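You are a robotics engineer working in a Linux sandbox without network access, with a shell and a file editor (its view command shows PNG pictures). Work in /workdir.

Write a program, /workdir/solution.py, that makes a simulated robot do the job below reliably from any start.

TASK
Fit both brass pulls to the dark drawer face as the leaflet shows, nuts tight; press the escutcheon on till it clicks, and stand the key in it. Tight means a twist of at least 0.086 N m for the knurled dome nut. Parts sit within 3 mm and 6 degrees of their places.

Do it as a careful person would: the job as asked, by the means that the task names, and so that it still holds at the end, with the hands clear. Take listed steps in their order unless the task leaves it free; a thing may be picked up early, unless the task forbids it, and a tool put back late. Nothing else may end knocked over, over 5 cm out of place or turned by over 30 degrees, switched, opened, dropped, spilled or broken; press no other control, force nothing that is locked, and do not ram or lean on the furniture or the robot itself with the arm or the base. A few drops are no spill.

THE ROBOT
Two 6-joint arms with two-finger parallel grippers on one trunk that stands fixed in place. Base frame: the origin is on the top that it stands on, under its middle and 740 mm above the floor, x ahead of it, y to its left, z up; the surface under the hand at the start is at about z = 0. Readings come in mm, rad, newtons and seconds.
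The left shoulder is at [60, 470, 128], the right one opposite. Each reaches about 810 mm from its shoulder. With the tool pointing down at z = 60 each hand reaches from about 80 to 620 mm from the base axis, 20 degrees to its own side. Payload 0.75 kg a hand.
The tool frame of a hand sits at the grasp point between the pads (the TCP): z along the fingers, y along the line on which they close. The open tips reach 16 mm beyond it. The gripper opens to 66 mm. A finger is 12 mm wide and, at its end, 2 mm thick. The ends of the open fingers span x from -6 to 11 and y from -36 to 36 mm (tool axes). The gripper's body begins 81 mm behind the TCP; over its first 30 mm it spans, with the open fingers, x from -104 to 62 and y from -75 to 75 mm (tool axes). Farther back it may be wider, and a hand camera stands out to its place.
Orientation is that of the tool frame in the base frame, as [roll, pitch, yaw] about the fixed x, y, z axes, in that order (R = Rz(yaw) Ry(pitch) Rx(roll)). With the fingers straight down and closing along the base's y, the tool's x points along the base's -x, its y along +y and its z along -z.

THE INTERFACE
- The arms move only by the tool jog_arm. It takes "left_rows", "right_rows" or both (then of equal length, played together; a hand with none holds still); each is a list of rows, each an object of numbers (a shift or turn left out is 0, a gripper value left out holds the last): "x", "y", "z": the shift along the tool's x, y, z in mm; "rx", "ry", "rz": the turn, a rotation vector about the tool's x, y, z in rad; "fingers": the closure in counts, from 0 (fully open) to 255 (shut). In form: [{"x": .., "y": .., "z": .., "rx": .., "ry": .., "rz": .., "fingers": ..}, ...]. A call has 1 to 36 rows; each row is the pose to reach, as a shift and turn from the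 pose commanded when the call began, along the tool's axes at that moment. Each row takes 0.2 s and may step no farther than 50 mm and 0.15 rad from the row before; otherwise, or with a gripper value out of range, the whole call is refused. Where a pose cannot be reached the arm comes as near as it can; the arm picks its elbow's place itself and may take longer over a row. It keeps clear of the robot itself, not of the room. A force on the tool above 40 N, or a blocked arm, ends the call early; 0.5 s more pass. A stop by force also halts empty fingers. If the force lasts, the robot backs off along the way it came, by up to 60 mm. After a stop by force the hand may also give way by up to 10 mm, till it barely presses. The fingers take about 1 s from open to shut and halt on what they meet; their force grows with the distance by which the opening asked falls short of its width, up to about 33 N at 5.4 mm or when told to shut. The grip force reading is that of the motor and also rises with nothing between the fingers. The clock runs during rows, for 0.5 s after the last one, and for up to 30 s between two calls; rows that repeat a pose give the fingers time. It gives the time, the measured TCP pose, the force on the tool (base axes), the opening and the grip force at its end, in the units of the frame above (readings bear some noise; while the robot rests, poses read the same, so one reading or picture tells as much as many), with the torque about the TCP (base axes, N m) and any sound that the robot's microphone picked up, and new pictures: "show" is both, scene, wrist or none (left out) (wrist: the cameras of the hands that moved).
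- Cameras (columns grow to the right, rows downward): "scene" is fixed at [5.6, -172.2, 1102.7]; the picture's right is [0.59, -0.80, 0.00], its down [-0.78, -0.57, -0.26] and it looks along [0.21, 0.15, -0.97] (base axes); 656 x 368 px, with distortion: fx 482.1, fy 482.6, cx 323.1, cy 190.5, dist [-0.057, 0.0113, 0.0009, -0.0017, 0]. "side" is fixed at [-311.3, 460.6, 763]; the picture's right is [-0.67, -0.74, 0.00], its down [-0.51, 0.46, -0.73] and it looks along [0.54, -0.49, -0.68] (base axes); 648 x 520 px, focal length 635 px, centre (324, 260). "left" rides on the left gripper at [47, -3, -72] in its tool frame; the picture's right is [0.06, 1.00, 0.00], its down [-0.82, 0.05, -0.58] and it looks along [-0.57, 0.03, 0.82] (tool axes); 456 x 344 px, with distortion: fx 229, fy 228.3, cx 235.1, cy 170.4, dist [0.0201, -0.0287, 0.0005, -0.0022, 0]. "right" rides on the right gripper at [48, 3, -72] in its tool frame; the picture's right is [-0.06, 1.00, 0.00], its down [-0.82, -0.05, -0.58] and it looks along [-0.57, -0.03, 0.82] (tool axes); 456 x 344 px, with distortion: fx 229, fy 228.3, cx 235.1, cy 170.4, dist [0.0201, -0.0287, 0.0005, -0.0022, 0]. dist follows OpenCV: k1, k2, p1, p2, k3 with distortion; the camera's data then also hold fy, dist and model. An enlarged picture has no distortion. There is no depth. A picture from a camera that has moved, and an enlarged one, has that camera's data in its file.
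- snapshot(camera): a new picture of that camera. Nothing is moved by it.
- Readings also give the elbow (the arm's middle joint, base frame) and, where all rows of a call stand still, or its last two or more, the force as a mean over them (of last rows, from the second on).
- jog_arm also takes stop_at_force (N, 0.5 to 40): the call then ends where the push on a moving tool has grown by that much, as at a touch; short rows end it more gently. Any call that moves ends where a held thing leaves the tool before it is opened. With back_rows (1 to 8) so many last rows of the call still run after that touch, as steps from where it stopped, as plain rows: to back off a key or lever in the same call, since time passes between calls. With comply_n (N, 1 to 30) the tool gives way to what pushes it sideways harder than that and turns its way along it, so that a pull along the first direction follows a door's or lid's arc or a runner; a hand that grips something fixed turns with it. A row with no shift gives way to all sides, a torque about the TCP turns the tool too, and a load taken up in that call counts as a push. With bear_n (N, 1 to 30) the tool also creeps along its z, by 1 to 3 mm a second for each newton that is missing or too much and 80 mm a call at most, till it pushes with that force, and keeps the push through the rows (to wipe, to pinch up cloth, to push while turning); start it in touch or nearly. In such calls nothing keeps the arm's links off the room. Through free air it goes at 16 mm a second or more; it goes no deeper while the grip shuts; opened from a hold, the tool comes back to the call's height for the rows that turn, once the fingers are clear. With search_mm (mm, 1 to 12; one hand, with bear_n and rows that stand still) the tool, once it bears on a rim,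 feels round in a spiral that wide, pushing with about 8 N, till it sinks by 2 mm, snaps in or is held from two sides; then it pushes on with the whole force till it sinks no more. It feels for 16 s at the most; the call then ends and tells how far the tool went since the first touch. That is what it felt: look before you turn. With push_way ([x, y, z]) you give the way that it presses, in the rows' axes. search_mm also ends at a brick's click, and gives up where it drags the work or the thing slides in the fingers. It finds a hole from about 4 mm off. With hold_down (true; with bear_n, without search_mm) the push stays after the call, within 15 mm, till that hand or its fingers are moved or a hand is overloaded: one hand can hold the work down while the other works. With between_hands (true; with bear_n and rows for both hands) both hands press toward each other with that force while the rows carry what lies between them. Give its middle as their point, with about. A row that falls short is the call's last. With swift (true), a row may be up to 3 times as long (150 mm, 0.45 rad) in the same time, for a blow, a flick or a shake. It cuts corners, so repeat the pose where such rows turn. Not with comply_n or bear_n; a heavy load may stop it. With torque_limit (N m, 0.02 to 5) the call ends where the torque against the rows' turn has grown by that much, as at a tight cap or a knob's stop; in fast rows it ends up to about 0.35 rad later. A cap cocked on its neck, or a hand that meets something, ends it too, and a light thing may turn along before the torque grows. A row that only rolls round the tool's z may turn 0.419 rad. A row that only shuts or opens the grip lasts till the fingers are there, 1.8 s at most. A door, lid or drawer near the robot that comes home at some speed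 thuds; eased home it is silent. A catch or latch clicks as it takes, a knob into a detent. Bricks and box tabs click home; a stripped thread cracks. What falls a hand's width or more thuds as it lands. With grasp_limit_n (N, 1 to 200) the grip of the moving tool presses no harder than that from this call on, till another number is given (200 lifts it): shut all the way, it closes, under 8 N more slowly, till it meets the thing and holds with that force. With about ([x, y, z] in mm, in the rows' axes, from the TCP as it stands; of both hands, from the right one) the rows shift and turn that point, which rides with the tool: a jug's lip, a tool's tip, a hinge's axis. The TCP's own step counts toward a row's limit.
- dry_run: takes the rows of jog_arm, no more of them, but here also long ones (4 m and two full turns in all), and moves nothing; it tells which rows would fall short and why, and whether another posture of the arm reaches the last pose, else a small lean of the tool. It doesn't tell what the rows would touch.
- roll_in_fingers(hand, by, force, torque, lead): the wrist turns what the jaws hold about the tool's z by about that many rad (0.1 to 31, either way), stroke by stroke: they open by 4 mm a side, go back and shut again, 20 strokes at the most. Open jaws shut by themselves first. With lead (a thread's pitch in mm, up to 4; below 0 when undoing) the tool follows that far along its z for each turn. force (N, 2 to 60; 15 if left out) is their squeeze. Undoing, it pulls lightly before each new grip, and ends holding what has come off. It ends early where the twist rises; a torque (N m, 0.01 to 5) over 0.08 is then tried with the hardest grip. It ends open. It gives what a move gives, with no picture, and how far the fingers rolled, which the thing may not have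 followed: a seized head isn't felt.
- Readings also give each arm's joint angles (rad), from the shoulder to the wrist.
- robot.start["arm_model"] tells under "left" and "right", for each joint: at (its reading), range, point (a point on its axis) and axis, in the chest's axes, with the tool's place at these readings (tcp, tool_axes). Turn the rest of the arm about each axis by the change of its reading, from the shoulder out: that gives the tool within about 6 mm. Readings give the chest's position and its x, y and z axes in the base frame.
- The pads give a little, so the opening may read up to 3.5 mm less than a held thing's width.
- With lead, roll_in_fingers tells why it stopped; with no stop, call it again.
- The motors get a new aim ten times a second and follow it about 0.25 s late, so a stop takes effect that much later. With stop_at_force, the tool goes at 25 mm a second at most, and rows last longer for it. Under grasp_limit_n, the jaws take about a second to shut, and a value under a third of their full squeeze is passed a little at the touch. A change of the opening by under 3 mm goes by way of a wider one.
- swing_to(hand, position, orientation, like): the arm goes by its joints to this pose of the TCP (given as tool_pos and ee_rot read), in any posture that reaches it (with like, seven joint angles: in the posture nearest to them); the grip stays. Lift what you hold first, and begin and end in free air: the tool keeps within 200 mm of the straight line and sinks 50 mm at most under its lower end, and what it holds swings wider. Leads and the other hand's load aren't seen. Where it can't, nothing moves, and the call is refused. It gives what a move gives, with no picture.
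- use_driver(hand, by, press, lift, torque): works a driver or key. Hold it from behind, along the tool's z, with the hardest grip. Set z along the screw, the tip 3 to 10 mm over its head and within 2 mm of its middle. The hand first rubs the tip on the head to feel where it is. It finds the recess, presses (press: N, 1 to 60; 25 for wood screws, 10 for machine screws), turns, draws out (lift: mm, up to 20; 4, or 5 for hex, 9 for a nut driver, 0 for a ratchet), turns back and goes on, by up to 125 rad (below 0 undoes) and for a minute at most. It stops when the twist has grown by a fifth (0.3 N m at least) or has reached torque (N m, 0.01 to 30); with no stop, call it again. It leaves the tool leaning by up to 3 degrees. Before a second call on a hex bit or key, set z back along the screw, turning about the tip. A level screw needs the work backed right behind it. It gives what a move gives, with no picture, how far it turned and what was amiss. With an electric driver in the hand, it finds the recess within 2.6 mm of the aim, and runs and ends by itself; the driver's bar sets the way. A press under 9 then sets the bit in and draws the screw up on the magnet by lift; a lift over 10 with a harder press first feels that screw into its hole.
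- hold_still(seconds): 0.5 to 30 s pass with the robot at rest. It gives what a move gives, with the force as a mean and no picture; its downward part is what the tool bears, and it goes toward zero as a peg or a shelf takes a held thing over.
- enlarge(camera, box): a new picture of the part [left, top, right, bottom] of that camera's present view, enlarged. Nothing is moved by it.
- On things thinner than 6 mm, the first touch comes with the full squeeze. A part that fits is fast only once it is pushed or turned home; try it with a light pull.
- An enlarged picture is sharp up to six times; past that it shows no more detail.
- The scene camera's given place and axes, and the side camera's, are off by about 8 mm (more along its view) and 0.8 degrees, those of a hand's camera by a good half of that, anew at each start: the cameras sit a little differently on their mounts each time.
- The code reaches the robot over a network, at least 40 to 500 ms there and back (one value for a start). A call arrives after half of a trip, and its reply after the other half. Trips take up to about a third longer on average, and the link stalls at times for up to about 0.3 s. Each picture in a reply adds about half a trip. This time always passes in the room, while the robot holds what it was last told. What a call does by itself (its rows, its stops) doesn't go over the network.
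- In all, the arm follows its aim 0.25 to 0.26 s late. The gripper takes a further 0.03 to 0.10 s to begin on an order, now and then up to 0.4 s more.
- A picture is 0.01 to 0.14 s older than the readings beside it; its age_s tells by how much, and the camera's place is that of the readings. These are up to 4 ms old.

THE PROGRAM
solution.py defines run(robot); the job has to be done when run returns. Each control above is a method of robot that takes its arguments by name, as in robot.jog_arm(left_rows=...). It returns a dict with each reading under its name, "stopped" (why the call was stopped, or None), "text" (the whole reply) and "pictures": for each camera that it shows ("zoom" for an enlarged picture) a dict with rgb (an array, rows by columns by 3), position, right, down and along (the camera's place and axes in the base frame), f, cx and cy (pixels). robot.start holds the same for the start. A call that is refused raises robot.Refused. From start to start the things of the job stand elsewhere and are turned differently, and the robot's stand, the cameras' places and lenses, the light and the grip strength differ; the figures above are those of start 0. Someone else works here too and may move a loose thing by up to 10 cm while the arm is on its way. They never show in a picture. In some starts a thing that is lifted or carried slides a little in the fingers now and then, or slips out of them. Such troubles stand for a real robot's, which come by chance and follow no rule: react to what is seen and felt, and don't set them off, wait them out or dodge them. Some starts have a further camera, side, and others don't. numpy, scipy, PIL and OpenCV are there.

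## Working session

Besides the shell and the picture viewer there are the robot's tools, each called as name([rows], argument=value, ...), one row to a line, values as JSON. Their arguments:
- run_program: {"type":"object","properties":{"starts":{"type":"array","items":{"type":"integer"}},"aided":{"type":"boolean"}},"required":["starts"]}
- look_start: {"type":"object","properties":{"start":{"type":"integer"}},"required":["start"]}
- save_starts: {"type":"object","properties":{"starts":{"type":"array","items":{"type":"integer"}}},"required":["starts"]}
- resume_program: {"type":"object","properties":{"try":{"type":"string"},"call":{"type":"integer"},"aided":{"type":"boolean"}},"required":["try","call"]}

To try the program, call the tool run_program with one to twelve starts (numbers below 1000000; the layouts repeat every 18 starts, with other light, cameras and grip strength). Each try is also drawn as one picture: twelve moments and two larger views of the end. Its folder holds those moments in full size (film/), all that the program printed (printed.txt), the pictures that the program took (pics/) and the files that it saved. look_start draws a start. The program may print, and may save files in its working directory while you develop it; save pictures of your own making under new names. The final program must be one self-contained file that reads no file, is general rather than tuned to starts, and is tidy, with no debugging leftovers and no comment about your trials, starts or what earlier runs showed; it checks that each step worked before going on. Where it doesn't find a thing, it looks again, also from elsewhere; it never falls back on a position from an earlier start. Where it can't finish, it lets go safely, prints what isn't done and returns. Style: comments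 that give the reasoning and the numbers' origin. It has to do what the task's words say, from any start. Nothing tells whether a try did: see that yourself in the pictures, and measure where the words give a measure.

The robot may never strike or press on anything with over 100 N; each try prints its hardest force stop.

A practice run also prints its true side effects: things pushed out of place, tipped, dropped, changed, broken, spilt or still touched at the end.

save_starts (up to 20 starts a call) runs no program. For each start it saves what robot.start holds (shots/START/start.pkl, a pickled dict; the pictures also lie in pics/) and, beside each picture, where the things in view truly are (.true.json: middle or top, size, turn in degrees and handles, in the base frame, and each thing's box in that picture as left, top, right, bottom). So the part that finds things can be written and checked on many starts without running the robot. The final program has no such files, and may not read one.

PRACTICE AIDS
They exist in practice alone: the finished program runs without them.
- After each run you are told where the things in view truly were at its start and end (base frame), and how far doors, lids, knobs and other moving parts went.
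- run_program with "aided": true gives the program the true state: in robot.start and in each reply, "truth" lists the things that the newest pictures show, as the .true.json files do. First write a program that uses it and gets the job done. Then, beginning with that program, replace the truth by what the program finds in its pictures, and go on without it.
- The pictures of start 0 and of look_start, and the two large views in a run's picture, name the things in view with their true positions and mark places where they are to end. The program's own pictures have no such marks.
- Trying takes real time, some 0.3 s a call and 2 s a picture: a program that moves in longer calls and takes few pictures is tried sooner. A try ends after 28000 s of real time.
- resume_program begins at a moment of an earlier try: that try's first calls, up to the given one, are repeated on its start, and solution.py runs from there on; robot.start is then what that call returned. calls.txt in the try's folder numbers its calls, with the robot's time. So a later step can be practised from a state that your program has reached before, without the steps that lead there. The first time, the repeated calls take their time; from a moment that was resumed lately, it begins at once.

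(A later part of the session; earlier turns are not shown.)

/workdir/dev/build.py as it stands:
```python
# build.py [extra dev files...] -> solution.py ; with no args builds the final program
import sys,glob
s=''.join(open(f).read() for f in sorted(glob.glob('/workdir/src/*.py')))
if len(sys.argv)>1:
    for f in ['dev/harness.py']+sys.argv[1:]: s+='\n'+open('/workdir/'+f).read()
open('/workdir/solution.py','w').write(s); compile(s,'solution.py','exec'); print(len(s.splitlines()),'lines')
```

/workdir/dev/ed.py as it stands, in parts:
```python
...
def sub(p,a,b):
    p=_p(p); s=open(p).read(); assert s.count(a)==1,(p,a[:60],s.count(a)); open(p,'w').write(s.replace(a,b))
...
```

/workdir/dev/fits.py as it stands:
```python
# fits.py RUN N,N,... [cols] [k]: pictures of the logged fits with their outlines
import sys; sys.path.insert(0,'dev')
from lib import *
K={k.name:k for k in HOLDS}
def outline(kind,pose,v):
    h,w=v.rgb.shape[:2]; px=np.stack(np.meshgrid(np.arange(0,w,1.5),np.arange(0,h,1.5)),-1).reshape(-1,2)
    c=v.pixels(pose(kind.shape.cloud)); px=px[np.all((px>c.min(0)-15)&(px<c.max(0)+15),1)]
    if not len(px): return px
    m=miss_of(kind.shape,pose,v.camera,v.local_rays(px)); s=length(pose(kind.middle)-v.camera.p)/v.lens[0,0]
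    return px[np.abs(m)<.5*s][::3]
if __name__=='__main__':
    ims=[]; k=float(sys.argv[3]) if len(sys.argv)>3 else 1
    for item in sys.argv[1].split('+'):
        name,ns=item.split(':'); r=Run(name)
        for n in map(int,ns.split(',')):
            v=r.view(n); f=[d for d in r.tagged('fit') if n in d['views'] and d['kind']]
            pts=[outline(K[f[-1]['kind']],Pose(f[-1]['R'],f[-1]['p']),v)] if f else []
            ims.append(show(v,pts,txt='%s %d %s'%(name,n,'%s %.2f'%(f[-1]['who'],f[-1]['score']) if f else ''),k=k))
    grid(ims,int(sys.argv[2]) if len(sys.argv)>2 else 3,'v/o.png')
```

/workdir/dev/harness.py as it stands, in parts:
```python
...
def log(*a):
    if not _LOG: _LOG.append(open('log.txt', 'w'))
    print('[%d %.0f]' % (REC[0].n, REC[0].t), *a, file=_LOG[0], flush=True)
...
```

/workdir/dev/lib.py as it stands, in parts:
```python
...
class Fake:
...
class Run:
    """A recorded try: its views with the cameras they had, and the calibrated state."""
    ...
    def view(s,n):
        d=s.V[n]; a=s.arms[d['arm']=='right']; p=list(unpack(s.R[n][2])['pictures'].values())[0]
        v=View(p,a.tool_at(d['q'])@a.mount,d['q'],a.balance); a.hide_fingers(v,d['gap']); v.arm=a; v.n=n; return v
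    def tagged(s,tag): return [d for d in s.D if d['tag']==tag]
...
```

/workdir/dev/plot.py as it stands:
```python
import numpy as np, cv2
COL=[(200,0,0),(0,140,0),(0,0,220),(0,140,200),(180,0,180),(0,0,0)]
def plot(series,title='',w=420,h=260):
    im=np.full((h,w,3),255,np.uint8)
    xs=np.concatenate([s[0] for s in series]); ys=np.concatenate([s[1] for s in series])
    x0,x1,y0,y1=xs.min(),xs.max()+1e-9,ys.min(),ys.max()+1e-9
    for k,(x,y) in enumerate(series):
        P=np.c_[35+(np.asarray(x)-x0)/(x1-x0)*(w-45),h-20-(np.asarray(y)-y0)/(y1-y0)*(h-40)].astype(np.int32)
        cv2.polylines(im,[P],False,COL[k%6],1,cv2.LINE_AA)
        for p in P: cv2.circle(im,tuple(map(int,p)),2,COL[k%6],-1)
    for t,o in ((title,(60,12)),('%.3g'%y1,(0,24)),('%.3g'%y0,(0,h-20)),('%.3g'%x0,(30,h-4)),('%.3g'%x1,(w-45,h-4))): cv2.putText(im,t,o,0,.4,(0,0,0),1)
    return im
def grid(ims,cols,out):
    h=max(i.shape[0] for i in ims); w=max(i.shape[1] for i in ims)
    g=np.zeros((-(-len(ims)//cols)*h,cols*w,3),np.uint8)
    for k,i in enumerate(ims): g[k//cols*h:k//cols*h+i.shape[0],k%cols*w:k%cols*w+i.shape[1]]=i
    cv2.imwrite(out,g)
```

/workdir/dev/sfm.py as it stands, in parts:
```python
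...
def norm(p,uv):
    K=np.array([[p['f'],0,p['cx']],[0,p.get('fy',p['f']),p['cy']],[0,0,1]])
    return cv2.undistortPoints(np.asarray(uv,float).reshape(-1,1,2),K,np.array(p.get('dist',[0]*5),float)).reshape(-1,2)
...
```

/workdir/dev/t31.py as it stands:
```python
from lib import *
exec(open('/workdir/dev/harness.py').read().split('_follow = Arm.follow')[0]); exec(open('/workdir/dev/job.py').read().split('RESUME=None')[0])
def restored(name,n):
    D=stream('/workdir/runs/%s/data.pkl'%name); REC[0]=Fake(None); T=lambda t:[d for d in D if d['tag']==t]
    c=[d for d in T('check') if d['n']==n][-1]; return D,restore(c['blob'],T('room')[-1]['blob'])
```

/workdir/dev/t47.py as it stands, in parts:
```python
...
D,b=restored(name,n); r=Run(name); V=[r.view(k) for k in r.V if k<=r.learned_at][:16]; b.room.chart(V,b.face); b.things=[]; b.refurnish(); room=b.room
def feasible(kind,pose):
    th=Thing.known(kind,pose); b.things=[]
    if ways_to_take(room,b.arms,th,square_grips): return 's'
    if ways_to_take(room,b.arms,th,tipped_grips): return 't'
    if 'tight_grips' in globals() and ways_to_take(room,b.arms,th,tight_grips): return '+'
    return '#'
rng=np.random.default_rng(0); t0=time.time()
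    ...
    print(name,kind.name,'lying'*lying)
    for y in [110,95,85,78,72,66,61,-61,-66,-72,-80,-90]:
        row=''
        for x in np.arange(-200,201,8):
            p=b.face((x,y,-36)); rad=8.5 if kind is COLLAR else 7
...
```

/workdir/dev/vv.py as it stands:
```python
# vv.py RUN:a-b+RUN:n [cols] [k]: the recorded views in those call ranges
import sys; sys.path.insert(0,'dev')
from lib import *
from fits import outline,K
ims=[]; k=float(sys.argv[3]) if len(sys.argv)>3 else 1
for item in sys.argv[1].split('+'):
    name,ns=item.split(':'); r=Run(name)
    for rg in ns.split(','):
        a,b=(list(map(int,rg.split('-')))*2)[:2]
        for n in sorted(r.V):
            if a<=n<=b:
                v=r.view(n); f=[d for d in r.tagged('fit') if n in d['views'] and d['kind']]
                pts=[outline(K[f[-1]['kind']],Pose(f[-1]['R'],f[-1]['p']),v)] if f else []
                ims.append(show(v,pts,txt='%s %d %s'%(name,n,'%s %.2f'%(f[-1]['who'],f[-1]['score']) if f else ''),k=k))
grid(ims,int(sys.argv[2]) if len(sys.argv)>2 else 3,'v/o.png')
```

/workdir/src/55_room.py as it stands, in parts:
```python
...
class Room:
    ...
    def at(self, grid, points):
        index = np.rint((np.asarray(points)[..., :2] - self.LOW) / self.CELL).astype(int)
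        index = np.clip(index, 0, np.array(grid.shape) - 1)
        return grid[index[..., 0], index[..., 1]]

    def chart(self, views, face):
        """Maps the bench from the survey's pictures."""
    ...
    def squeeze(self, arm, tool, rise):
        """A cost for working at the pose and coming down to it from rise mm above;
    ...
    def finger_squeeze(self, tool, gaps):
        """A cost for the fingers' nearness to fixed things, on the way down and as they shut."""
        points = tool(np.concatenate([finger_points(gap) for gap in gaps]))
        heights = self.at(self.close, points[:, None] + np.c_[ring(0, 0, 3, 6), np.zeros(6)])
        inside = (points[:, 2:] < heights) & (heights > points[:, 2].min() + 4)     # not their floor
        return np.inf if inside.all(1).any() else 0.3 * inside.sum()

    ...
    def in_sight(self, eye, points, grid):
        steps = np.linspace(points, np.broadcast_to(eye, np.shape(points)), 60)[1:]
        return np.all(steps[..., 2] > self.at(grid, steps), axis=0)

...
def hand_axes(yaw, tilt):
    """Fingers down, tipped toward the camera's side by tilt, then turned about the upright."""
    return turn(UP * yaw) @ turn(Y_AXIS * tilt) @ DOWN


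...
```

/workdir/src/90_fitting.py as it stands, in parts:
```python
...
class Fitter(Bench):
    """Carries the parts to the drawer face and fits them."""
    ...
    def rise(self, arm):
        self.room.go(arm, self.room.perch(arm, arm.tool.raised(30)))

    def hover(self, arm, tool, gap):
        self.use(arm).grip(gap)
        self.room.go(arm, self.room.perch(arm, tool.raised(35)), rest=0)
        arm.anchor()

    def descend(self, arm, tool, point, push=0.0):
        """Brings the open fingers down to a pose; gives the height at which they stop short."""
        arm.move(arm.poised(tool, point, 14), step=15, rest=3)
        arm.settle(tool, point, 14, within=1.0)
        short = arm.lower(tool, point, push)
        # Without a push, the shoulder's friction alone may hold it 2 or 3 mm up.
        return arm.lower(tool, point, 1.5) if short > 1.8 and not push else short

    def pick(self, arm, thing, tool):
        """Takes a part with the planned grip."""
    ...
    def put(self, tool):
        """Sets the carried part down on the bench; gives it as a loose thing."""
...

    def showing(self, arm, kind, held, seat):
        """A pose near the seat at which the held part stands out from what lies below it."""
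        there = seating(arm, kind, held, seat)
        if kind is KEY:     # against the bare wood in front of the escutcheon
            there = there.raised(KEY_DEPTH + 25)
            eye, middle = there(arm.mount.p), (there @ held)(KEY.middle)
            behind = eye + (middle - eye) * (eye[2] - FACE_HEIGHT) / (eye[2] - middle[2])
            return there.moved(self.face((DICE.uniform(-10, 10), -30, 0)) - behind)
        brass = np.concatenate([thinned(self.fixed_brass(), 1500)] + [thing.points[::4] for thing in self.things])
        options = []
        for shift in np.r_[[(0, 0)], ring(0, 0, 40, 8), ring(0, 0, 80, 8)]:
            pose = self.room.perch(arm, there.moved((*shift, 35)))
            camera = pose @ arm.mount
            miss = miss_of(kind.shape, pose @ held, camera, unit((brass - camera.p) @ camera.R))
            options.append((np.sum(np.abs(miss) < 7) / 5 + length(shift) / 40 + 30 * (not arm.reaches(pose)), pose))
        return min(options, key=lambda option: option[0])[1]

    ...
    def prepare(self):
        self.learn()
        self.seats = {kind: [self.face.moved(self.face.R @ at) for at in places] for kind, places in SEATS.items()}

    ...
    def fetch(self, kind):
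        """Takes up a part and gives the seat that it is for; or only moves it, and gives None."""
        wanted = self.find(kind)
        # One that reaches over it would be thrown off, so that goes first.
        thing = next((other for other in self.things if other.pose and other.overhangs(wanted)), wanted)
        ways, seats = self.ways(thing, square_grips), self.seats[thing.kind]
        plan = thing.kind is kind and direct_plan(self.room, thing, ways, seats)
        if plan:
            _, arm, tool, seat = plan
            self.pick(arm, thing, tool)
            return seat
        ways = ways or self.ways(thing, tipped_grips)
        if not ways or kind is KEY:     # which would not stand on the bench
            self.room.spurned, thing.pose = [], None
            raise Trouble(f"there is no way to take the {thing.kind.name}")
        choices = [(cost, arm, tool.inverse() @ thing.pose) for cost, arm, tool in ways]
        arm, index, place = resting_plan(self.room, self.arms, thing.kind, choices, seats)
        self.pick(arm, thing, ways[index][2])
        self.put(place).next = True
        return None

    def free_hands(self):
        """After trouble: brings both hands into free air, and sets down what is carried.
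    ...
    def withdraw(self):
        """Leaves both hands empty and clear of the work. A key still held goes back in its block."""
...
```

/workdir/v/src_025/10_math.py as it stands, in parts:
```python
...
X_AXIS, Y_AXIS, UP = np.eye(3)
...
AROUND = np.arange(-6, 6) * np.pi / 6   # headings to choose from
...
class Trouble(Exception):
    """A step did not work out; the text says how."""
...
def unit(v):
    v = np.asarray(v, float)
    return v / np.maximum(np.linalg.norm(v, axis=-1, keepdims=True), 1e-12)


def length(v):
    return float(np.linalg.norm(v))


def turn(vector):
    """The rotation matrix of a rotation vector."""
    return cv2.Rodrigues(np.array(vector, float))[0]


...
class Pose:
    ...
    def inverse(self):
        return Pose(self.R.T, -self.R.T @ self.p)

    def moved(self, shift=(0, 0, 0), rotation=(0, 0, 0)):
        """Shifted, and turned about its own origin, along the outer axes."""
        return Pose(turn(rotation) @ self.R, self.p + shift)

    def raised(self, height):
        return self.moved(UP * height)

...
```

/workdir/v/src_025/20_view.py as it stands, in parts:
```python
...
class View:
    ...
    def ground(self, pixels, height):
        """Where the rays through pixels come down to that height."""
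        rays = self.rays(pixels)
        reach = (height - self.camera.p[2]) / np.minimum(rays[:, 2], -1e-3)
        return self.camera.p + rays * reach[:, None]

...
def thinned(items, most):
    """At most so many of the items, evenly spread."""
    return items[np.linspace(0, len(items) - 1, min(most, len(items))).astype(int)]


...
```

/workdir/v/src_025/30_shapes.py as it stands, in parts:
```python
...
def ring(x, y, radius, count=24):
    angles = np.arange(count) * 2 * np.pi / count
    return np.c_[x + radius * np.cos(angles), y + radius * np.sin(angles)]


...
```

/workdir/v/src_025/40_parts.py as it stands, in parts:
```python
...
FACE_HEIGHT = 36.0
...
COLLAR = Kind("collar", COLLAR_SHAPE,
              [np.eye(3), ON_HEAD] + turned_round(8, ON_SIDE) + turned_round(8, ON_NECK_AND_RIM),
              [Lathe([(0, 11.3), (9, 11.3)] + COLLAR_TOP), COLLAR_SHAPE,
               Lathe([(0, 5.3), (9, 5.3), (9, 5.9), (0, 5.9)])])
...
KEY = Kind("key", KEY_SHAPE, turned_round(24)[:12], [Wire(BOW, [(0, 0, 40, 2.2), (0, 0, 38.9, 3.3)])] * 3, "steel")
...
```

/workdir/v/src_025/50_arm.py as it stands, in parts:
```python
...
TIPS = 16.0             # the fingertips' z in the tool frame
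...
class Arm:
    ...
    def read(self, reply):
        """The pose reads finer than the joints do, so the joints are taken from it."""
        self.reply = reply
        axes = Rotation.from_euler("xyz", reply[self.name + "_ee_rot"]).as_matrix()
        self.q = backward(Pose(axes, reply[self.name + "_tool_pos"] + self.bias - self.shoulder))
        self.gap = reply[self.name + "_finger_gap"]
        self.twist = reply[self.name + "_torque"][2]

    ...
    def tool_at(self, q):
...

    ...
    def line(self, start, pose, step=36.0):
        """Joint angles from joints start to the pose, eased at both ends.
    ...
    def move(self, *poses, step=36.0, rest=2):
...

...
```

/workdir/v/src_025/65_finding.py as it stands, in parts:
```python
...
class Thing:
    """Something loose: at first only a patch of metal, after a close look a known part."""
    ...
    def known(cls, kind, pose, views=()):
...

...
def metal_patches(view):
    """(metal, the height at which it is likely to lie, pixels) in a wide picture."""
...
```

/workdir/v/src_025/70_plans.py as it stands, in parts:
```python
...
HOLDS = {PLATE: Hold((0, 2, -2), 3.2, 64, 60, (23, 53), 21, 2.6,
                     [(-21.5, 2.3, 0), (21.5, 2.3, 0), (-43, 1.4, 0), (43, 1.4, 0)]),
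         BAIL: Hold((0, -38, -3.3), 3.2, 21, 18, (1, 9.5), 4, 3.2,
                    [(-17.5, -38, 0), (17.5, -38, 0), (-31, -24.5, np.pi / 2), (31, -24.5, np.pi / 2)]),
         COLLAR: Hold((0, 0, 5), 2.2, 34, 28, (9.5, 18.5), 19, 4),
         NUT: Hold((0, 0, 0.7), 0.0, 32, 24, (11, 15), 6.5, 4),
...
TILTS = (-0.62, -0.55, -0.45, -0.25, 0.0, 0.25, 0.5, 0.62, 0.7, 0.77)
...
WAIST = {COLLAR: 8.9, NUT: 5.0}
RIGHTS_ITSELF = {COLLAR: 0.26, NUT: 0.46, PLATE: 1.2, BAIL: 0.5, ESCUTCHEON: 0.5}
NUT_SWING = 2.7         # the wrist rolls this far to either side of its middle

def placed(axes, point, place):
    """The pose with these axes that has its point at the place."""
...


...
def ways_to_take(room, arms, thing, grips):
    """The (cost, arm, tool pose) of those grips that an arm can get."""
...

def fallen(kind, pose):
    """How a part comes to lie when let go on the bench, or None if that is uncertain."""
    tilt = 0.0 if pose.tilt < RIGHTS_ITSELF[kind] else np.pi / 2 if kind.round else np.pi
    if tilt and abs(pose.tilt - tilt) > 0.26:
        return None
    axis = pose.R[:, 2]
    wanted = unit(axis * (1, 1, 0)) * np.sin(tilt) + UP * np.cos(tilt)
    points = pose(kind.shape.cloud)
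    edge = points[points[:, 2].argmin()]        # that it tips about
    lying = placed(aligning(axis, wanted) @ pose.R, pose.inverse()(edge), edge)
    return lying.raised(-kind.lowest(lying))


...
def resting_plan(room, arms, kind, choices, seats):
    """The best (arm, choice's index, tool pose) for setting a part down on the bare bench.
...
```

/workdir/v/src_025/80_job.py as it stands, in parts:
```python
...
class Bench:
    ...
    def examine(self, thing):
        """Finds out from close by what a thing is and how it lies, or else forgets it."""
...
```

```bash
cd /workdir; python - <<'E'
import sys; sys.path.insert(0,'dev')
from ed import *
sub('70_plans.py','''def fallen(kind, pose):
''','''def sliding_plan(room, arms, thing):
    """The best (arm, tool pose, shift) for drawing a part out of a nook where the open
    fingers do not fit. The nearly shut fingertips rest on its top, astride its highest point."""
    kind, pose = thing.kind, thing.pose
    cloud = pose(kind.shape.cloud)
    top = pose(UP * WAIST[kind] if kind.round else HOLDS[kind].tips)
    top[2] = cloud[np.linalg.norm((cloud - top)[:, :2], axis=1) < 5, 2].max()
    core = thing.place + 0.6 * (thinned(cloud, 60) - thing.place)       # it may touch a wall already
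    shifts = []
    for shift in np.c_[ring(0, 0, 30, 12), np.zeros(12)]:
        if room.at(room.close, np.linspace(core, core + shift, 6)[1:]).max() < cloud[:, 2].min() + 4:
            ways = ways_to_take(room, arms, Thing.known(kind, pose.moved(shift)), tipped_grips)
            shifts.append((50 / (len(ways) + 2) + 40 / (room.at(room.space, top + shift) + 5), shift))
    plans = []
    for (cost, shift), yaw, tilt, lean, ahead in product(
            sorted(shifts, key=lambda item: item[0])[:3], AROUND, TILTS[:8], (0, -0.3, 0.3), (0, 0.1)):
        tool = placed(hand_axes(yaw, tilt) @ turn(X_AXIS * lean), (3.2, 0, TIPS), top + ahead * shift)
        # The fingertips hold it best when drawn along their closing line.
        cost += 3 * abs(tilt) + 6 * abs(lean) + 30 * ahead + 3 * abs(tool.R[:, 0] @ unit(shift))
        cost += sum(room.finger_squeeze(end, [ASTRIDE]) for end in (tool, tool.moved(shift)))
        plans += [(cost + room.squeeze(arm, tool, 20) + room.squeeze(arm, tool.moved(shift), 20), arm, tool, shift)
                  for arm in arms if cost < np.inf]
    cost, *plan = min(plans, key=lambda plan: plan[0], default=[np.inf])
    if cost == np.inf:
        raise Trouble(f"there is no way to get at the {kind.name}")
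    return plan


def fallen(kind, pose):
''')
sub('70_plans.py','''NUT_SWING = 2.7 ''','''ASTRIDE = 5.0           # the fingers' gap for sliding a part
NUT_SWING = 2.7 ''')
sub('90_fitting.py','''    def showing(self, arm, kind, held, seat):
''','''    def slide(self, thing):
        """Draws a part to where it can be taken, pressing on it with about 4 N."""
        arm, tool, shift = sliding_plan(self.room, self.arms, thing)
        thing.pose = None
        self.hover(arm, tool, ASTRIDE)
        self.descend(arm, tool, np.array([3.2, 0, TIPS]), 4)
        pressing = arm.tool.raised(-4)
        arm.move(pressing, pressing.moved(shift), step=4)
        thing.place = thing.place + 0.7 * shift     # it slips a little under the fingertips
        self.rise(arm)

    def showing(self, arm, kind, held, seat):
''')
sub('90_fitting.py','''        ways = ways or self.ways(thing, tipped_grips)
        if not ways or kind is KEY:     # which would not stand on the bench
            self.room.spurned, thing.pose = [], None
            raise Trouble(f"there is no way to take the {thing.kind.name}")
        choices = [(cost, arm, tool.inverse() @ thing.pose) for cost, arm, tool in ways]
        arm, index, place = resting_plan(self.room, self.arms, thing.kind, choices, seats)
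        self.pick(arm, thing, ways[index][2])
        self.put(place).next = True
        return None
''','''        if kind is KEY:     # which would not stand on the bench
            self.room.spurned, thing.pose = [], None
            raise Trouble("there is no way to take the key")
        ways = ways or self.ways(thing, tipped_grips)
        if ways:
            choices = [(cost, arm, tool.inverse() @ thing.pose) for cost, arm, tool in ways]
            arm, index, place = resting_plan(self.room, self.arms, thing.kind, choices, seats)
            self.pick(arm, thing, ways[index][2])
            self.put(place).next = True
        else:
            self.room.spurned = []
            self.slide(thing)
        return None
''')
sub('90_fitting.py','''        arm, tool, shift = sliding_plan(self.room, self.arms, thing)
        thing.pose = None
''','''        pose, thing.pose = thing.pose, None
        arm, tool, shift = sliding_plan(self.room, self.arms, thing.kind, pose)
''')
sub('70_plans.py','def sliding_plan(room, arms, thing):','def sliding_plan(room, arms, kind, pose):')
sub('70_plans.py','''    kind, pose = thing.kind, thing.pose
    cloud = pose(kind.shape.cloud)
''','''    cloud = pose(kind.shape.cloud)
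''')
sub('70_plans.py','''    core = thing.place + 0.6 * (thinned(cloud, 60) - thing.place)       # it may touch a wall already
''','''    core = 0.6 * thinned(cloud, 60) + 0.4 * pose(kind.middle)       # its rim may touch a wall already
''')
s=open('dev/t47.py').read()
s=s.replace("""    if 'tight_grips' in globals() and ways_to_take(room,b.arms,th,tight_grips): return '+'
    return '#'""","""    try: sliding_plan(room,b.arms,kind,pose); return '+'
    except Trouble: return '#'""").replace("[110,95,85,78,72,66,61,-61,-66,-72,-80,-90]","[110,78,70,61,-61,-68]").replace("np.arange(-200,201,8)","np.arange(-176,177,8)")
open('dev/t47.py','w').write(s)
E
(timeout 570 python dev/t47.py 025_start41 n,cl > v/a.txt 2>&1 & timeout 570 python dev/t47.py 025_start44 n,cl > v/b.txt 2>&1; wait); paste <(cut -c1-58 v/a.txt | awk '{printf "%-58s\n",$0}') v/b.txt
```

```text
025_start41 nut                                           	025_start44 nut 
 110 ssssssssssssssssssttttttttttttttttttttt              	 110 ssssssttttttttttttttttttttttttttttttttttttttt
  78 ssssssssssssssssssssssssssssssssssss  +ssssss        	  78 sss      sssssssssssssttssssssssssss     ssss
  70 sst      +++sssssssssssssssssssss+++      +ss        	  70 sss       ++ssssssssssstsssssssss+++      tss
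  61 s++      +++ttttttttttttttttttttt++       ++t        	  61 s++       ++ttttttttttttt+++ttttt+++      ++s
 -61 tt+       ++ttttttttttttttttttttt+++      +ts        	 -61 st+       ++ttttttttttttttttttttt+++      +tt
 -68 sst      +ttssssssssssssssssssssstt+      tss        	 -68 sst       ttssssssssssssssssssssstt+      tss
025_start41 collar lying                                  	025_start44 collar lying
 110 ttttttttttttttttttttttttttttttt+ttt++                	 110 ttttttttttt+      t++++tt+tttt++ttttttttttttt
  78 tttt     +tttttttttttttttttttttttt++      ++t        	  78 ttt      ++ttttttttttttt+tttttttt+t+      +tt
  70 tt+       +++tttt+++t++++++t++++t++       ++t        	  70 tt+       ++tt+t++t+t+++t+++t++t+++       ++t
  61 t+        ++++++++++++    +++++++++                  	  61 tt+       ++    t+t++++++++++    ++       ++t
 -61 t++       ++t+t+t++++++t+    +t++++       +++        	 -61  ++       +t+++    +tt+t+t++++++          ++t
 -68 t++       ++t+ttttt+tt++t++ttt+tt++       +tt        	 -68 t++       +tttt+t+ttt+ttttt+tt++t++       ttt
257s                                                      	232s
```

```bash
cd /workdir; python - <<'E'
src=open('src/70_plans.py').read(); f=src[src.index('def sliding_plan'):src.index('def fallen')]
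a=f.index('    shifts = []'); b=f.index('    plans = []')
g=f[:a].replace('def sliding_plan(room, arms, kind, pose)','def forced_plan(room, arms, kind, pose)')+'    shifts = [(0, FORCED[0])]\n'+f[b:]
open('dev/slide.py','w').write('FORCED=[None]\n'+g+'''
def _run(robot):
    global sliding_plan
    real=sliding_plan
    b=Fitter(robot); b.prepare(); F_=b.face.inverse()
    def known(t):
        p=t.place; k=t.kind
        if not t.pose: b.examine(t)
        c=[x for x in b.things if x.pose and length(x.place-p)<45 and (k is None or x.kind is k)]
        return min(c,key=lambda x:length(x.place-p)) if c else None
    def slid(t,what):
        p0,tilt=t.pose(t.kind.middle),t.pose.tilt; pl=sliding_plan(b.room,b.arms,t.kind,t.pose); k=t.kind
        b.slide(t); t=known(t)
        log('SLID',what,k.name,pl[0].name,'tool t%.0f'%(180-pl[1].tilt*57.3),'from',F_(p0).round(),'t%.0f'%(tilt*57.3),'want',(F_.R@pl[2]).round(),'got',t and (F_.R@(t.pose(t.kind.middle)-p0)).round(),t and 't%.0f'%(t.pose.tilt*57.3))
        return t
    small=sorted([t for t in b.things if t.metal=='brass' and t.size<30],key=lambda t:abs(F_(t.place)[1]))
    done=[]
    for t in small[:5]+[t for t in b.things if t.metal=='brass' and t.size>60 and not b.room.at(b.room.trays,t.place)][:1]:
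        try:
            t=t in b.things and known(t)
            if t: done.append(slid(t,'free'))
        except Trouble: b.free_hands()
    corners=[(1,-1),(1,1),(-1,-1)]
    for t in [t for t in done if t and t.kind.round][:3]:
        try:
            sx,sy=corners.pop(0); k=t.kind; rad=8.5 if k is COLLAR else 7
            spot=b.face((sx*(110-rad-24),sy*(52+rad+7),-36))
            ways=[w for w in b.ways(t,square_grips)]; plans=[]
            for c,a,tool in ways:
                held=tool.inverse()@t.pose
                for yaw in AROUND:
                    pl=placed(hand_axes(yaw,0),held.p,spot); plans.append((c+b.room.squeeze(a,pl,20)+b.room.finger_squeeze(pl,(HOLDS[k].opening,14)),a,tool,pl))
            c,a,tool,pl=min(plans,key=lambda p:p[0],default=(np.inf,0,0,0))
            if c==np.inf: log('no corner plan'); continue
            b.pick(a,t,tool); t=b.put(pl); t.pose=None; t=known(t)
            FORCED[0]=(b.face((sx*(110-rad),sy*(52+rad),-36))-t.pose.p)*(1.15,1.15,0); sliding_plan=forced_plan
            try: t=slid(t,'in')
            finally: sliding_plan=real
            log('ways there',len(b.ways(t,tipped_grips))); t=slid(t,'out'); log('ways now',len(b.ways(t,tipped_grips)))
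        except Trouble: b.free_hands()
    b.withdraw()
''')
E
python dev/build.py dev/job.py dev/slide.py
```

```text
2738 lines
```

run_program(starts=[5,8,3])

```text
start 5: the program ran to its end; ended at 591 s after 325 calls; force stops 0; side effects: none; picture: runs/026_start5/film.png
truly, at the start (base frame, mm): brass backplate middle [222.0, 371.0, 22.0], turned -99.0 degrees; brass bail middle [147.0, 175.0, 3.0], turned -165.0 degrees; brass backplate middle [326.0, 370.0, 19.0], turned -84.0 degrees; brass bail middle [330.0, 234.0, 17.0], turned -78.0 degrees; brass pivot collar middle [213.0, -253.0, 15.0], turned -92.0 degrees; brass pivot collar middle [195.0, -476.0, 6.0], turned -75.0 degrees; brass pivot collar middle [236.0, -357.0, 15.0], turned -12.0 degrees; brass pivot collar middle [341.0, -97.0, 6.0], turned 13.0 degrees; steel drawer key middle [313.0, -356.0, 41.0], turned -90.0 degrees; knurled dome nut middle [334.0, -53.0, 7.0], turned 119.0 degrees; knurled dome nut middle [192.0, -20.0, 7.0], turned -122.0 degrees; knurled dome nut middle [348.0, -190.0, 7.0], turned -30.0 degrees; knurled dome nut middle [147.0, -196.0, 7.0], turned 162.0 degrees; brass escutcheon middle [311.0, -252.0, 20.0], turned -80.0 degrees; brasses leaflet middle [496.0, -2.0, 133.0], turned -96.0 degrees
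truly, at the end (base frame, mm): brass backplate middle [222.0, 371.0, 22.0], turned -99.0 degrees; brass bail middle [134.0, 195.0, 3.0], turned -165.0 degrees; brass backplate middle [326.0, 370.0, 19.0], turned -84.0 degrees; brass bail middle [330.0, 234.0, 17.0], turned -78.0 degrees; brass pivot collar middle [325.0, -89.0, 7.0], turned -157.0 degrees; brass pivot collar middle [193.0, -466.0, 7.0], turned -84.0 degrees; brass pivot collar middle [210.0, -91.0, 7.0], turned 113.0 degrees; brass pivot collar middle [344.0, -104.0, 7.0], turned 31.0 degrees; steel drawer key middle [313.0, -356.0, 41.0], turned -90.0 degrees; knurled dome nut middle [350.0, -27.0, 7.0], turned 123.0 degrees; knurled dome nut middle [167.0, -19.0, 7.0], turned -122.0 degrees; knurled dome nut middle [147.0, -196.0, 7.0], turned 162.0 degrees; brass escutcheon middle [311.0, -252.0, 20.0], turned -80.0 degrees; brasses leaflet middle [496.0, -2.0, 133.0], turned -96.0 degrees; work gloves middle [548.0, 449.0, 13.0], turned -70.0 degrees
kind, HOLDS[thing.kind], []
                       ^^^^^^^^^^
AttributeError: 'NoneType' object has no attribute 'kind'

start 8: the program ran to its end; ended at 587 s after 334 calls; force stops 0; side effects: none; picture: runs/026_start8/film.png
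truly, at the start (base frame, mm): brass backplate middle [273.0, 373.0, 22.0], turned -87.0 degrees; brass bail middle [161.0, 65.0, 3.0], turned 67.0 degrees; brass backplate middle [381.0, 368.0, 19.0], turned -85.0 degrees; brass bail middle [178.0, 193.0, 3.0], turned -169.0 degrees; brass pivot collar middle [290.0, -372.0, 15.0], turned 159.0 degrees; brass pivot collar middle [308.0, -189.0, 6.0], turned -91.0 degrees; brass pivot collar middle [193.0, -414.0, 6.0], turned 110.0 degrees; brass pivot collar middle [497.0, -290.0, 6.0], turned 56.0 degrees; steel drawer key middle [363.0, -356.0, 41.0], turned -90.0 degrees; knurled dome nut middle [240.0, -70.0, 7.0], turned -177.0 degrees; knurled dome nut middle [375.0, -68.0, 7.0], turned 7.0 degrees; knurled dome nut middle [174.0, -335.0, 7.0], turned -94.0 degrees; knurled dome nut middle [163.0, -198.0, 7.0], turned 117.0 degrees; brass escutcheon middle [291.0, -301.0, 10.0], turned -117.0 degrees; brasses leaflet middle [535.0, -9.0, 133.0], turned -86.0 degrees
truly, at the end (base frame, mm): brass backplate middle [273.0, 373.0, 22.0], turned -87.0 degrees; brass bail middle [161.0, 65.0, 3.0], turned 67.0 degrees; brass backplate middle [381.0, 368.0, 19.0], turned -85.0 degrees; brass bail middle [166.0, 215.0, 3.0], turned -168.0 degrees; brass pivot collar middle [394.0, -75.0, 7.0], turned 6.0 degrees; brass pivot collar middle [197.0, -420.0, 7.0], turned 106.0 degrees; brass pivot collar middle [497.0, -290.0, 6.0], turned 56.0 degrees; steel drawer key middle [363.0, -356.0, 41.0], turned -90.0 degrees; knurled dome nut middle [220.0, -53.0, 7.0], turned -176.0 degrees; knurled dome nut middle [378.0, -65.0, 7.0], turned 8.0 degrees; knurled dome nut middle [174.0, -335.0, 7.0], turned -94.0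 degrees; knurled dome nut middle [163.0, -198.0, 7.0], turned 117.0 degrees; brass escutcheon middle [291.0, -301.0, 10.0], turned -117.0 degrees; work gloves middle [598.0, 449.0, 13.0], turned -70.0 degrees; magnifying glass middle [630.0, -460.0, 9.0], turned -115.0 degrees

start 3: the program ran to its end; ended at 594 s after 308 calls; force stops 0; side effects: none; picture: runs/026_start3/film.png
truly, at the start (base frame, mm): brass backplate middle [285.0, 384.0, 21.0], turned -94.0 degrees; brass bail middle [172.0, 221.0, 3.0], turned -171.0 degrees; brass backplate middle [357.0, 385.0, 22.0], turned -90.0 degrees; brass bail middle [437.0, 331.0, 9.0], turned 83.0 degrees; brass pivot collar middle [293.0, -256.0, 15.0], turned 135.0 degrees; brass pivot collar middle [176.0, -355.0, 6.0], turned -133.0 degrees; brass pivot collar middle [209.0, -219.0, 8.0], turned -97.0 degrees; brass pivot collar middle [204.0, -381.0, 8.0], turned 94.0 degrees; steel drawer key middle [363.0, -356.0, 41.0], turned -90.0 degrees; knurled dome nut middle [491.0, -426.0, 7.0], turned -85.0 degrees; knurled dome nut middle [396.0, -41.0, 7.0], turned 86.0 degrees; knurled dome nut middle [117.0, -53.0, 7.0], turned -169.0 degrees; knurled dome nut middle [195.0, -170.0, 7.0], turned 71.0 degrees; brass escutcheon middle [364.0, -283.0, 19.0], turned -83.0 degrees; brasses leaflet middle [556.0, -53.0, 133.0], turned -91.0 degrees; magnifying glass middle [630.0, -460.0, 9.0], turned -115.0 degrees
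truly, at the end (base frame, mm):
```

```bash
cd /workdir; for s in 5 8 3; do echo == $s; grep "SLID\|TROUBLE\|ways there\|ways now\|no corner" runs/026_start$s/log.txt | cut -c1-170; done; tail -22 runs/026_start5/log.txt | cut -c1-150; grep -B12 -m1 SLID runs/026_start8/log.txt | cut -c1-150
```

```text
== 5
[131 198] SLID free collar right tool t-0 from [357. -29. -21.] t0 want [-26. -15.   0.] got [-25.  -8.   0.] t0
[151 237] SLID free collar right tool t-0 from [253. -51. -22.] t0 want [-15. -26.   0.] got [-3. -2.  1.] t0
[169 274] SLID free nut right tool t-0 from [ 53.  69. -29.] t0 want [-26.  15.   0.] got [-26.  16.  -1.] t1
[192 325] SLID free collar right tool t29 from [477. -70. -30.] t1 want [-26.  15.   0.] got [-10.  -3.   1.] t48
[212 365] SLID free nut right tool t-0 from [ 20. -73. -30.] t0 want [ -0. -30.   0.] got [ -1. -25.  -0.] t0
[234 411] SLID free bail left tool t-0 from [-174. -118.  -33.] t2 want [-26. -15.   0.] got [-21. -14.   0.] t2
[278 502] SLID in collar left tool t39 from [ 79. -69. -30.] t0 want [25. 10.  0.] got [13. 10. -1.] t1
[278 502] ways there 0
[286 521] TROUBLE the right arm stopped: stopped in row 7 (right hand): the held thing left the tool; the commanded pose is now the measured one
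[325 590] SLID in collar right tool t22 from [ 78.  65. -30.] t0 want [28. -5.  0.] got None None
    log('ways there',len(b.ways(t,tipped_grips))); t=slid(t,'out'); log('ways now',len(b.ways(t,tipped_grips)))
== 8
[126 184] SLID free collar right tool t-0 from [189.  -7. -31.] t0 want [ -0. -30.   0.] got [ -1. -22.   0.] t0
[147 224] SLID free collar right tool t-0 from [372. -25. -22.] t0 want [30. -0.  0.] got [14.  3. -0.] t0
[165 258] SLID free nut right tool t-0 from [ 67.  59. -29.] t0 want [ 0. 30.  0.] got [-1.  3. -0.] t0
[184 296] SLID free nut right tool t-0 from [ 70. -75. -29.] t0 want [-15. -26.   0.] got [-17. -20.  -0.] t0
[208 340] SLID free collar right tool t14 from [ 414. -121.  -30.] t0 want [26. 15.  0.] got [ 6.  3. -0.] t49
[229 380] SLID free bail left tool t-0 from [-193. -137.  -32.] t3 want [-26. -15.   0.] got [-22. -11.  -0.] t3
[266 455] SLID in collar right tool t39 from [ 79. -68. -30.] t0 want [25.  9.  0.] got [16. 10.  4.] t179
[266 455] ways there 0
[280 483] SLID out collar right tool t17 from [ 95. -58. -26.] t179 want [ -0. -30.   0.] got [-0.  2. -2.] t48
[280 483] ways now 0
[316 546] SLID in collar right tool t-0 from [ 78.  78. -29.] t49 want [ 25. -15.   0.] got [ 8. -2. -1.] t0
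[316 546] ways there 0
[331 580] SLID out collar right tool t14 from [ 86.  76. -30.] t0 want [-26.  15.   0.] got [-12.   3.   1.] t49
[331 580] ways now 1
[331 580] no corner plan
== 3
[128 215] SLID free collar right tool t-0 from [256. -22. -21.] t1 want [-26. -15.   0.] got [-25.  -9.   0.] t1
[146 259] SLID free nut right tool t14 from [ 41.  81. -30.] t0 want [26. 15.  0.] got [ 7.  7. -0.] t0
[166 300] SLID free collar right tool t-0 from [ 219. -105.  -28.] t89 want [-15. -26.   0.] got [ -7. -13.  -1.] t180
[190 349] SLID free collar right tool t14 from [ 382. -110.  -29.] t90 want [30. -0.  0.] got [12.  1. -1.] t89
[211 394] SLID free nut right tool t-0 from [ 171. -119.  -30.] t0 want [ -0. -30.   0.] got [ -1. -27.   0.] t0
[232 444] SLID free bail left tool t-0 from [-221. -142.  -33.] t2 want [-30.   0.   0.] got [-0. -1.  0.] t2
[269 519] SLID in collar right tool t33 from [ 81. -70. -30.] t1 want [24. 11.  0.] got [16.  7. -1.] t0
[269 519] ways there 0
[283 547] SLID out collar right tool t17 from [ 97. -63. -31.] t0 want [ -0. -30.   0.] got [-1. -5.  3.] t89
[283 547] ways now 0
[303 584] TROUBLE there is no way to get at the nut
[305 588] no corner plan
[321 585]  sighted [333. -88.  12.] 18 ->
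[323 588]  sighted [333. -88.  12.] 18 ->
[325 590]  sighted [333. -88.  12.] 18 ->
[325 590] SLID in collar right tool t22 from [ 78.  65. -30.] t0 want [28. -5.  0.] got None None
[325 590] Traceback (most recent call last):
  File "solution.py", line 2663, in run
    _run(robot)
    ~~~~^^^^^^^
  File "solution.py", line 2736, in _run
    log('ways there',len(b.ways(t,tipped_grips))); t=slid(t,'out'); log('ways now',len(b.ways(t,tipped_grips)))
                         ~~~~~~^^^^^^^^^^^^^^^^
  File "solution.py", line 2604, in g
    r=f(*a,**k)
  File "solution.py", line 2435, in ways
    return [(cost, arm, tool) for cost, arm, tool in ways_to_take(self.room, self.arms, thing, grips)
                                                     ~~~~~~~~~~~~^^^^^^^^^^^^^^^^^^^^^^^^^^^^^^^^^^^^
  File "solution.py", line 1732, in ways_to_take
    kind, hold, ways = thing.kind, HOLDS[thing.kind], []
                       ^^^^^^^^^^
AttributeError: 'NoneType' object has no attribute 'kind'

[325 590] END cpu 97
[107 148]   keyway [ 371.3 -349.4    9.4] y91 t2 2 217
[107 148]   keyway [ 371.3 -349.4    9.4] y-89 t2 2 313
[107 148] stock b375,373/105 b242,-66/14 b177,191/70 b169,-197/14 b159,69/70 b202,-412/20 b181,-331/15 b313,-185/21 b298,-296/49 b504,-282/19 b378,-63
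[107 148] face [317.2   4.9  36. ] y-89 t0 cpu 16
[109 152]  sighted [ 314. -185.   10.] 22 -> 314,-184/20
[112 154]  identify ['col', 'nut'] [ 314. -185.   10.] -> 0.98 collar [ 313.6 -184.    -0.8] y0 t0
[116 167]    settle in 0 [ 2.2  3.7 14. ]
[117 169]    sink 10.6 [-0.8  0.6  1.9] [-3 -5  0]
[118 170]    sink 5.9 [-0.5  1.   0.4] [-6 -5 10]
[118 170]    lower left 0.4
[123 182]  sighted [ 293. -184.   11.] 18 -> 291,-183/20
[126 184]  identify ['col', 'nut'] [ 291. -183.   10.] -> 0.93 collar [ 291.2 -183.1   -0.7] y-0 t0
[126 184] SLID free collar right tool t-0 from [189.  -7. -31.] t0 want [ -0. -30.   0.] got [ -1. -22.   0.] t0
```

```bash
cd /workdir; cat > dev/t48.py <<'E'
from lib import *
for s in (5,8,3):
    r=Run('026_start%d'%s); L=[l for l in open('runs/026_start%d/log.txt'%s)]; F=r.tagged('follow'); last=None
    for l in L:
        if 'lower left' in l: last=(int(l.split()[0][1:]),l.split()[-1])
        if 'SLID' in l:
            f0=[f for f in F if f['n']==last[0]][0]; f1=[f for f in F if f['n']>last[0]][0]; a=r.arms[f0['arm']=='right']; P=(3.2,0,16)
            p0,p1=a.tool_at(f0['q'])(P),a.tool_at(f1['q'])(P); w=l.split('SLID')[1].split()
            print(s,w[0],w[1],w[4],'left',last[1],'z %.1f'%p0[2],'F',np.round(f0['F']),'moved',(r.face.inverse().R@(p1-p0)).round(1),'F',np.round(f1['F']),'|',l.split('want')[1].strip())
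E
python dev/t48.py; python dev/vv.py 026_start8:150-165,263-280+026_start5:316-325 5 0.6
```

```text
Traceback (most recent call last):
  File "/workdir/dev/t48.py", line 7, in <module>
    f0=[f for f in F if f['n']==last[0]][0]; f1=[f for f in F if f['n']>last[0]][0]; a=r.arms[f0['arm']=='right']; P=(3.2,0,16)
       ~~~~~~~~~~~~~~~~~~~~~~~~~~~~~~~~~^^^
IndexError: list index out of range
```

View /workdir/v/o.png

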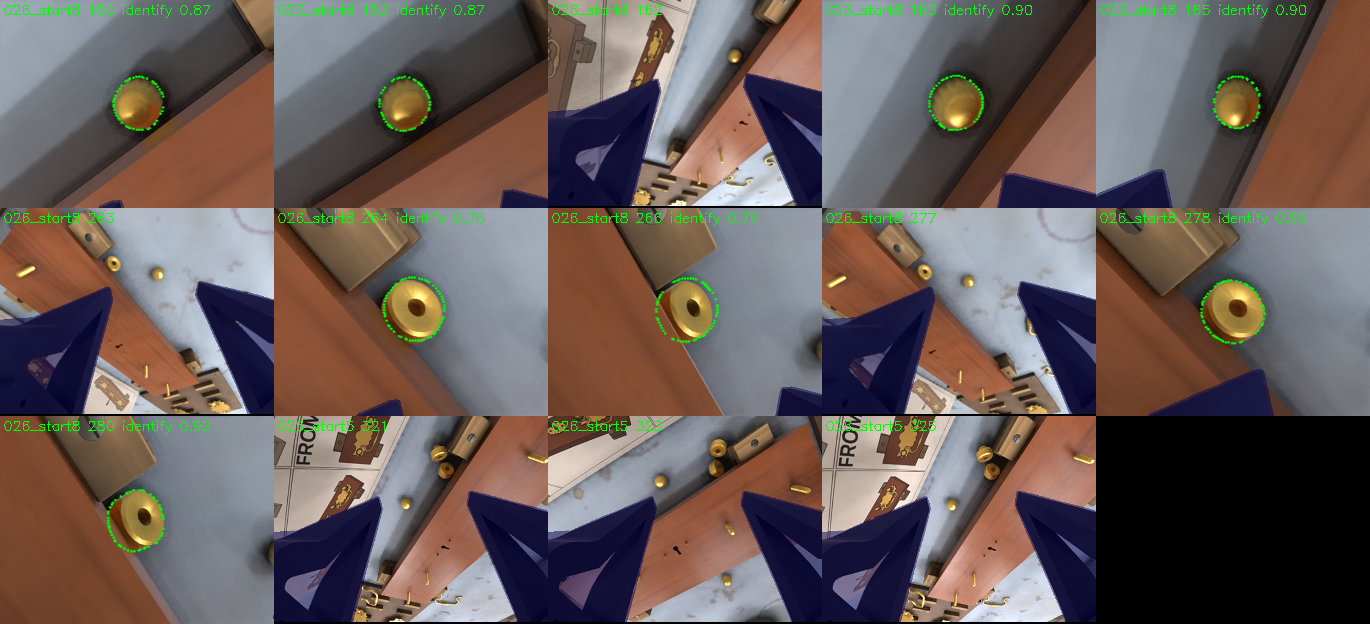

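```bash
cd /workdir; cat > dev/t48.py <<'E'
from lib import *
for name in sys.argv[1:]:
    r=Run(name); L=[l for l in open('runs/%s/log.txt'%name)]; F=r.tagged('follow'); last=None
    for l in L:
        if 'lower left' in l: last=(int(l.split()[0][1:]),l.split()[-1])
        if 'SLID' in l:
            f1=[f for f in F if f['n']>last[0]][0]; a=r.arms[f1['arm']=='right']; P=(3.2,0,16)
            p0,p1=a.tool_at(f1['q0'])(P),a.tool_at(f1['q'])(P); w=l.split('SLID')[1].split()
            print(name[-1],w[0],w[1],w[4],'left',last[1],'z %.1f'%p0[2],'F',np.round(r.R[last[0]][2][a.name+'_contact_force']),'moved',(r.face.inverse().R@(p1-p0)).round(1),'F',np.round(f1['F']),'|',l.split('want')[1].strip())
E
python dev/t48.py 026_start5 026_start8 026_start3
cat > dev/t49.py <<'E'
from t31 import *
r=Run('026_start5'); b=Fitter(Fake(r.start)); b.arms=r.arms; b.face=r.face; b.room.chart([r.view(n) for n in r.V if n<=r.learned_at][:16],b.face); b.room.open|=b.room.board; room=b.room
for n in (321,323,325):
    v=r.view(n)
    for metal,height,patch in metal_patches(v):
        on=room.at(room.board, v.ground([patch.mean(0)], FACE_HEIGHT))[0]
        t=Thing(metal,v.ground(patch,height+32*on))
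        if length(t.place[:2]-(333,-88))<30: print(n,metal,on,b.face.inverse()(t.place).round(),'%.0f'%t.size,room.at(room.open,t.place),room.in_sight(v.camera.p,t.place,room.fixed))
E
python dev/t49.py
```

```text
5 free collar t-0 left 0.6 z 21.4 F [-7. -4. 17.] moved [-25.   -7.6  -0. ] F [-0. -8. 11.] | [-26. -15.   0.] got [-25.  -8.   0.] t0
5 free collar t-0 left 0.6 z 21.2 F [-5. -6. 18.] moved [-17.7 -23.9  -0.8] F [2. 1. 1.] | [-15. -26.   0.] got [-3. -2.  1.] t0
5 free nut t-0 left -0.6 z 13.2 F [-6. -8.  8.] moved [-26.   18.2   0.3] F [ -6. -10.   6.] | [-26.  15.   0.] got [-26.  16.  -1.] t1
5 free collar t29 left -0.5 z 11.9 F [ 2. -3. 20.] moved [-24.6  15.9  -3.9] F [-5. -0.  0.] | [-26.  15.   0.] got [-10.  -3.   1.] t48
5 free nut t-0 left -0.4 z 13.0 F [-2. -8. 10.] moved [ -1.  -25.9   0.3] F [3. 8. 1.] | [ -0. -30.   0.] got [ -1. -25.  -0.] t0
5 free bail t-0 left -0.7 z 6.8 F [-0.  5. 14.] moved [-19.  -13.2   0.1] F [ 4. -6.  7.] | [-26. -15.   0.] got [-21. -14.   0.] t2
5 in collar t39 left 4.1 z 16.6 F [-2.  5. 10.] moved [23.5  8.9 -6.4] F [-2. 13.  3.] | [25. 10.  0.] got [13. 10. -1.] t1
5 in collar t22 left 0.6 z 12.9 F [-4. -5.  8.] moved [27.1 -3.7 -1.2] F [ 6. 11. -2.] | [28. -5.  0.] got None None
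8 free collar t-0 left 0.4 z 12.1 F [-6. -5. 10.] moved [ -1.1 -26.5   0.3] F [5. 4. 2.] | [ -0. -30.   0.] got [ -1. -22.   0.] t0
8 free collar t-0 left -0.1 z 20.2 F [-5. -0. 12.] moved [29.1 -0.6 -2.7] F [ 6.  3. -1.] | [30. -0.  0.] got [14.  3. -0.] t0
8 free nut t-0 left 0.4 z 14.0 F [-1. -3.  4.] moved [ 0.8 29.5 -3.4] F [-7. -8.  1.] | [ 0. 30.  0.] got [-1.  3. -0.] t0
8 free nut t-0 left -0.4 z 13.3 F [-2. -5.  4.] moved [-15.4 -21.    0.1] F [-1. -8.  4.] | [-15. -26.   0.] got [-17. -20.  -0.] t0
8 free collar t14 left -0.1 z 11.9 F [ 1.  0. 11.] moved [25.4 15.5 -4.5] F [-4.  0.  0.] | [26. 15.  0.] got [ 6.  3. -0.] t49
8 free bail t-0 left -1.8 z 7.0 F [-2.  5. 11.] moved [-20.4 -10.7   0.4] F [ 4. -5.  7.] | [-26. -15.   0.] got [-22. -11.  -0.] t3
8 in collar t39 left 1.5 z 13.7 F [-2. -0. 12.] moved [25.3  7.7 -4.1] F [ 1.  8. -3.] | [25.  9.  0.] got [16. 10.  4.] t179
8 out collar t17 left -4.1 z 12.5 F [-3. -4.  4.] moved [  0.  -32.1  -4. ] F [ 2.  5. -3.] | [ -0. -30.   0.] got [-0.  2. -2.] t48
8 in collar t-0 left -2.6 z 14.9 F [-2. -1.  5.] moved [ 25.3 -12.2  -0.6] F [ 9.  9. -0.] | [ 25. -15.   0.] got [ 8. -2. -1.] t0
8 out collar t14 left 4.9 z 17.1 F [-6. -6. 11.] moved [-27.6  12.4  -5.2] F [-8. -9.  0.] | [-26.  15.   0.] got [-12.   3.   1.] t49
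3 free collar t-0 left -0.0 z 20.8 F [-3. -4.  8.] moved [-25.4 -10.2   0.3] F [-1. -6.  4.] | [-26. -15.   0.] got [-25.  -9.   0.] t1
3 free nut t14 left -0.0 z 13.3 F [-6. -7.  4.] moved [26.4 14.8 -3.7] F [ 6.  8. -2.] | [26. 15.  0.] got [ 7.  7. -0.] t0
3 free collar t-0 left -0.4 z 16.3 F [-1. -4.  8.] moved [-18.3 -25.5  -1.6] F [ 2.  3. -0.] | [-15. -26.   0.] got [ -7. -13.  -1.] t180
3 free collar t14 left 0.0 z 16.5 F [-2. -2. 11.] moved [30.4 -0.  -3.4] F [ 5.  2. -2.] | [30. -0.  0.] got [12.  1. -1.] t89
3 free nut t-0 left 0.1 z 13.1 F [-2. -4.  7.] moved [ -0.6 -27.7   0.3] F [4. 5. 1.] | [ -0. -30.   0.] got [ -1. -27.   0.] t0
3 free bail t-0 left -0.4 z 7.3 F [-4.  4. 13.] moved [-29.1   0.   -5. ] F [ 1. -5. -2.] | [-30.   0.   0.] got [-0. -1.  0.] t2
3 in collar t33 left -0.6 z 11.8 F [-1. -3.  7.] moved [19.4  7.1  0.7] F [-1.  8.  1.] | [24. 11.  0.] got [16.  7. -1.] t0
3 out collar t17 left 2.8 z 14.5 F [-2. -4.  9.] moved [  0.8 -30.4  -3.3] F [ 2.  6. -3.] | [ -0. -30.   0.] got [-1. -5.  3.] t89
321 brass False [ 97.  69. -26.] 41 True True
323 brass False [ 97.  67. -26.] 42 True True
323 steel False [119.  65.  19.] 5 False True
325 brass False [ 96.  70. -26.] 42 True True
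```

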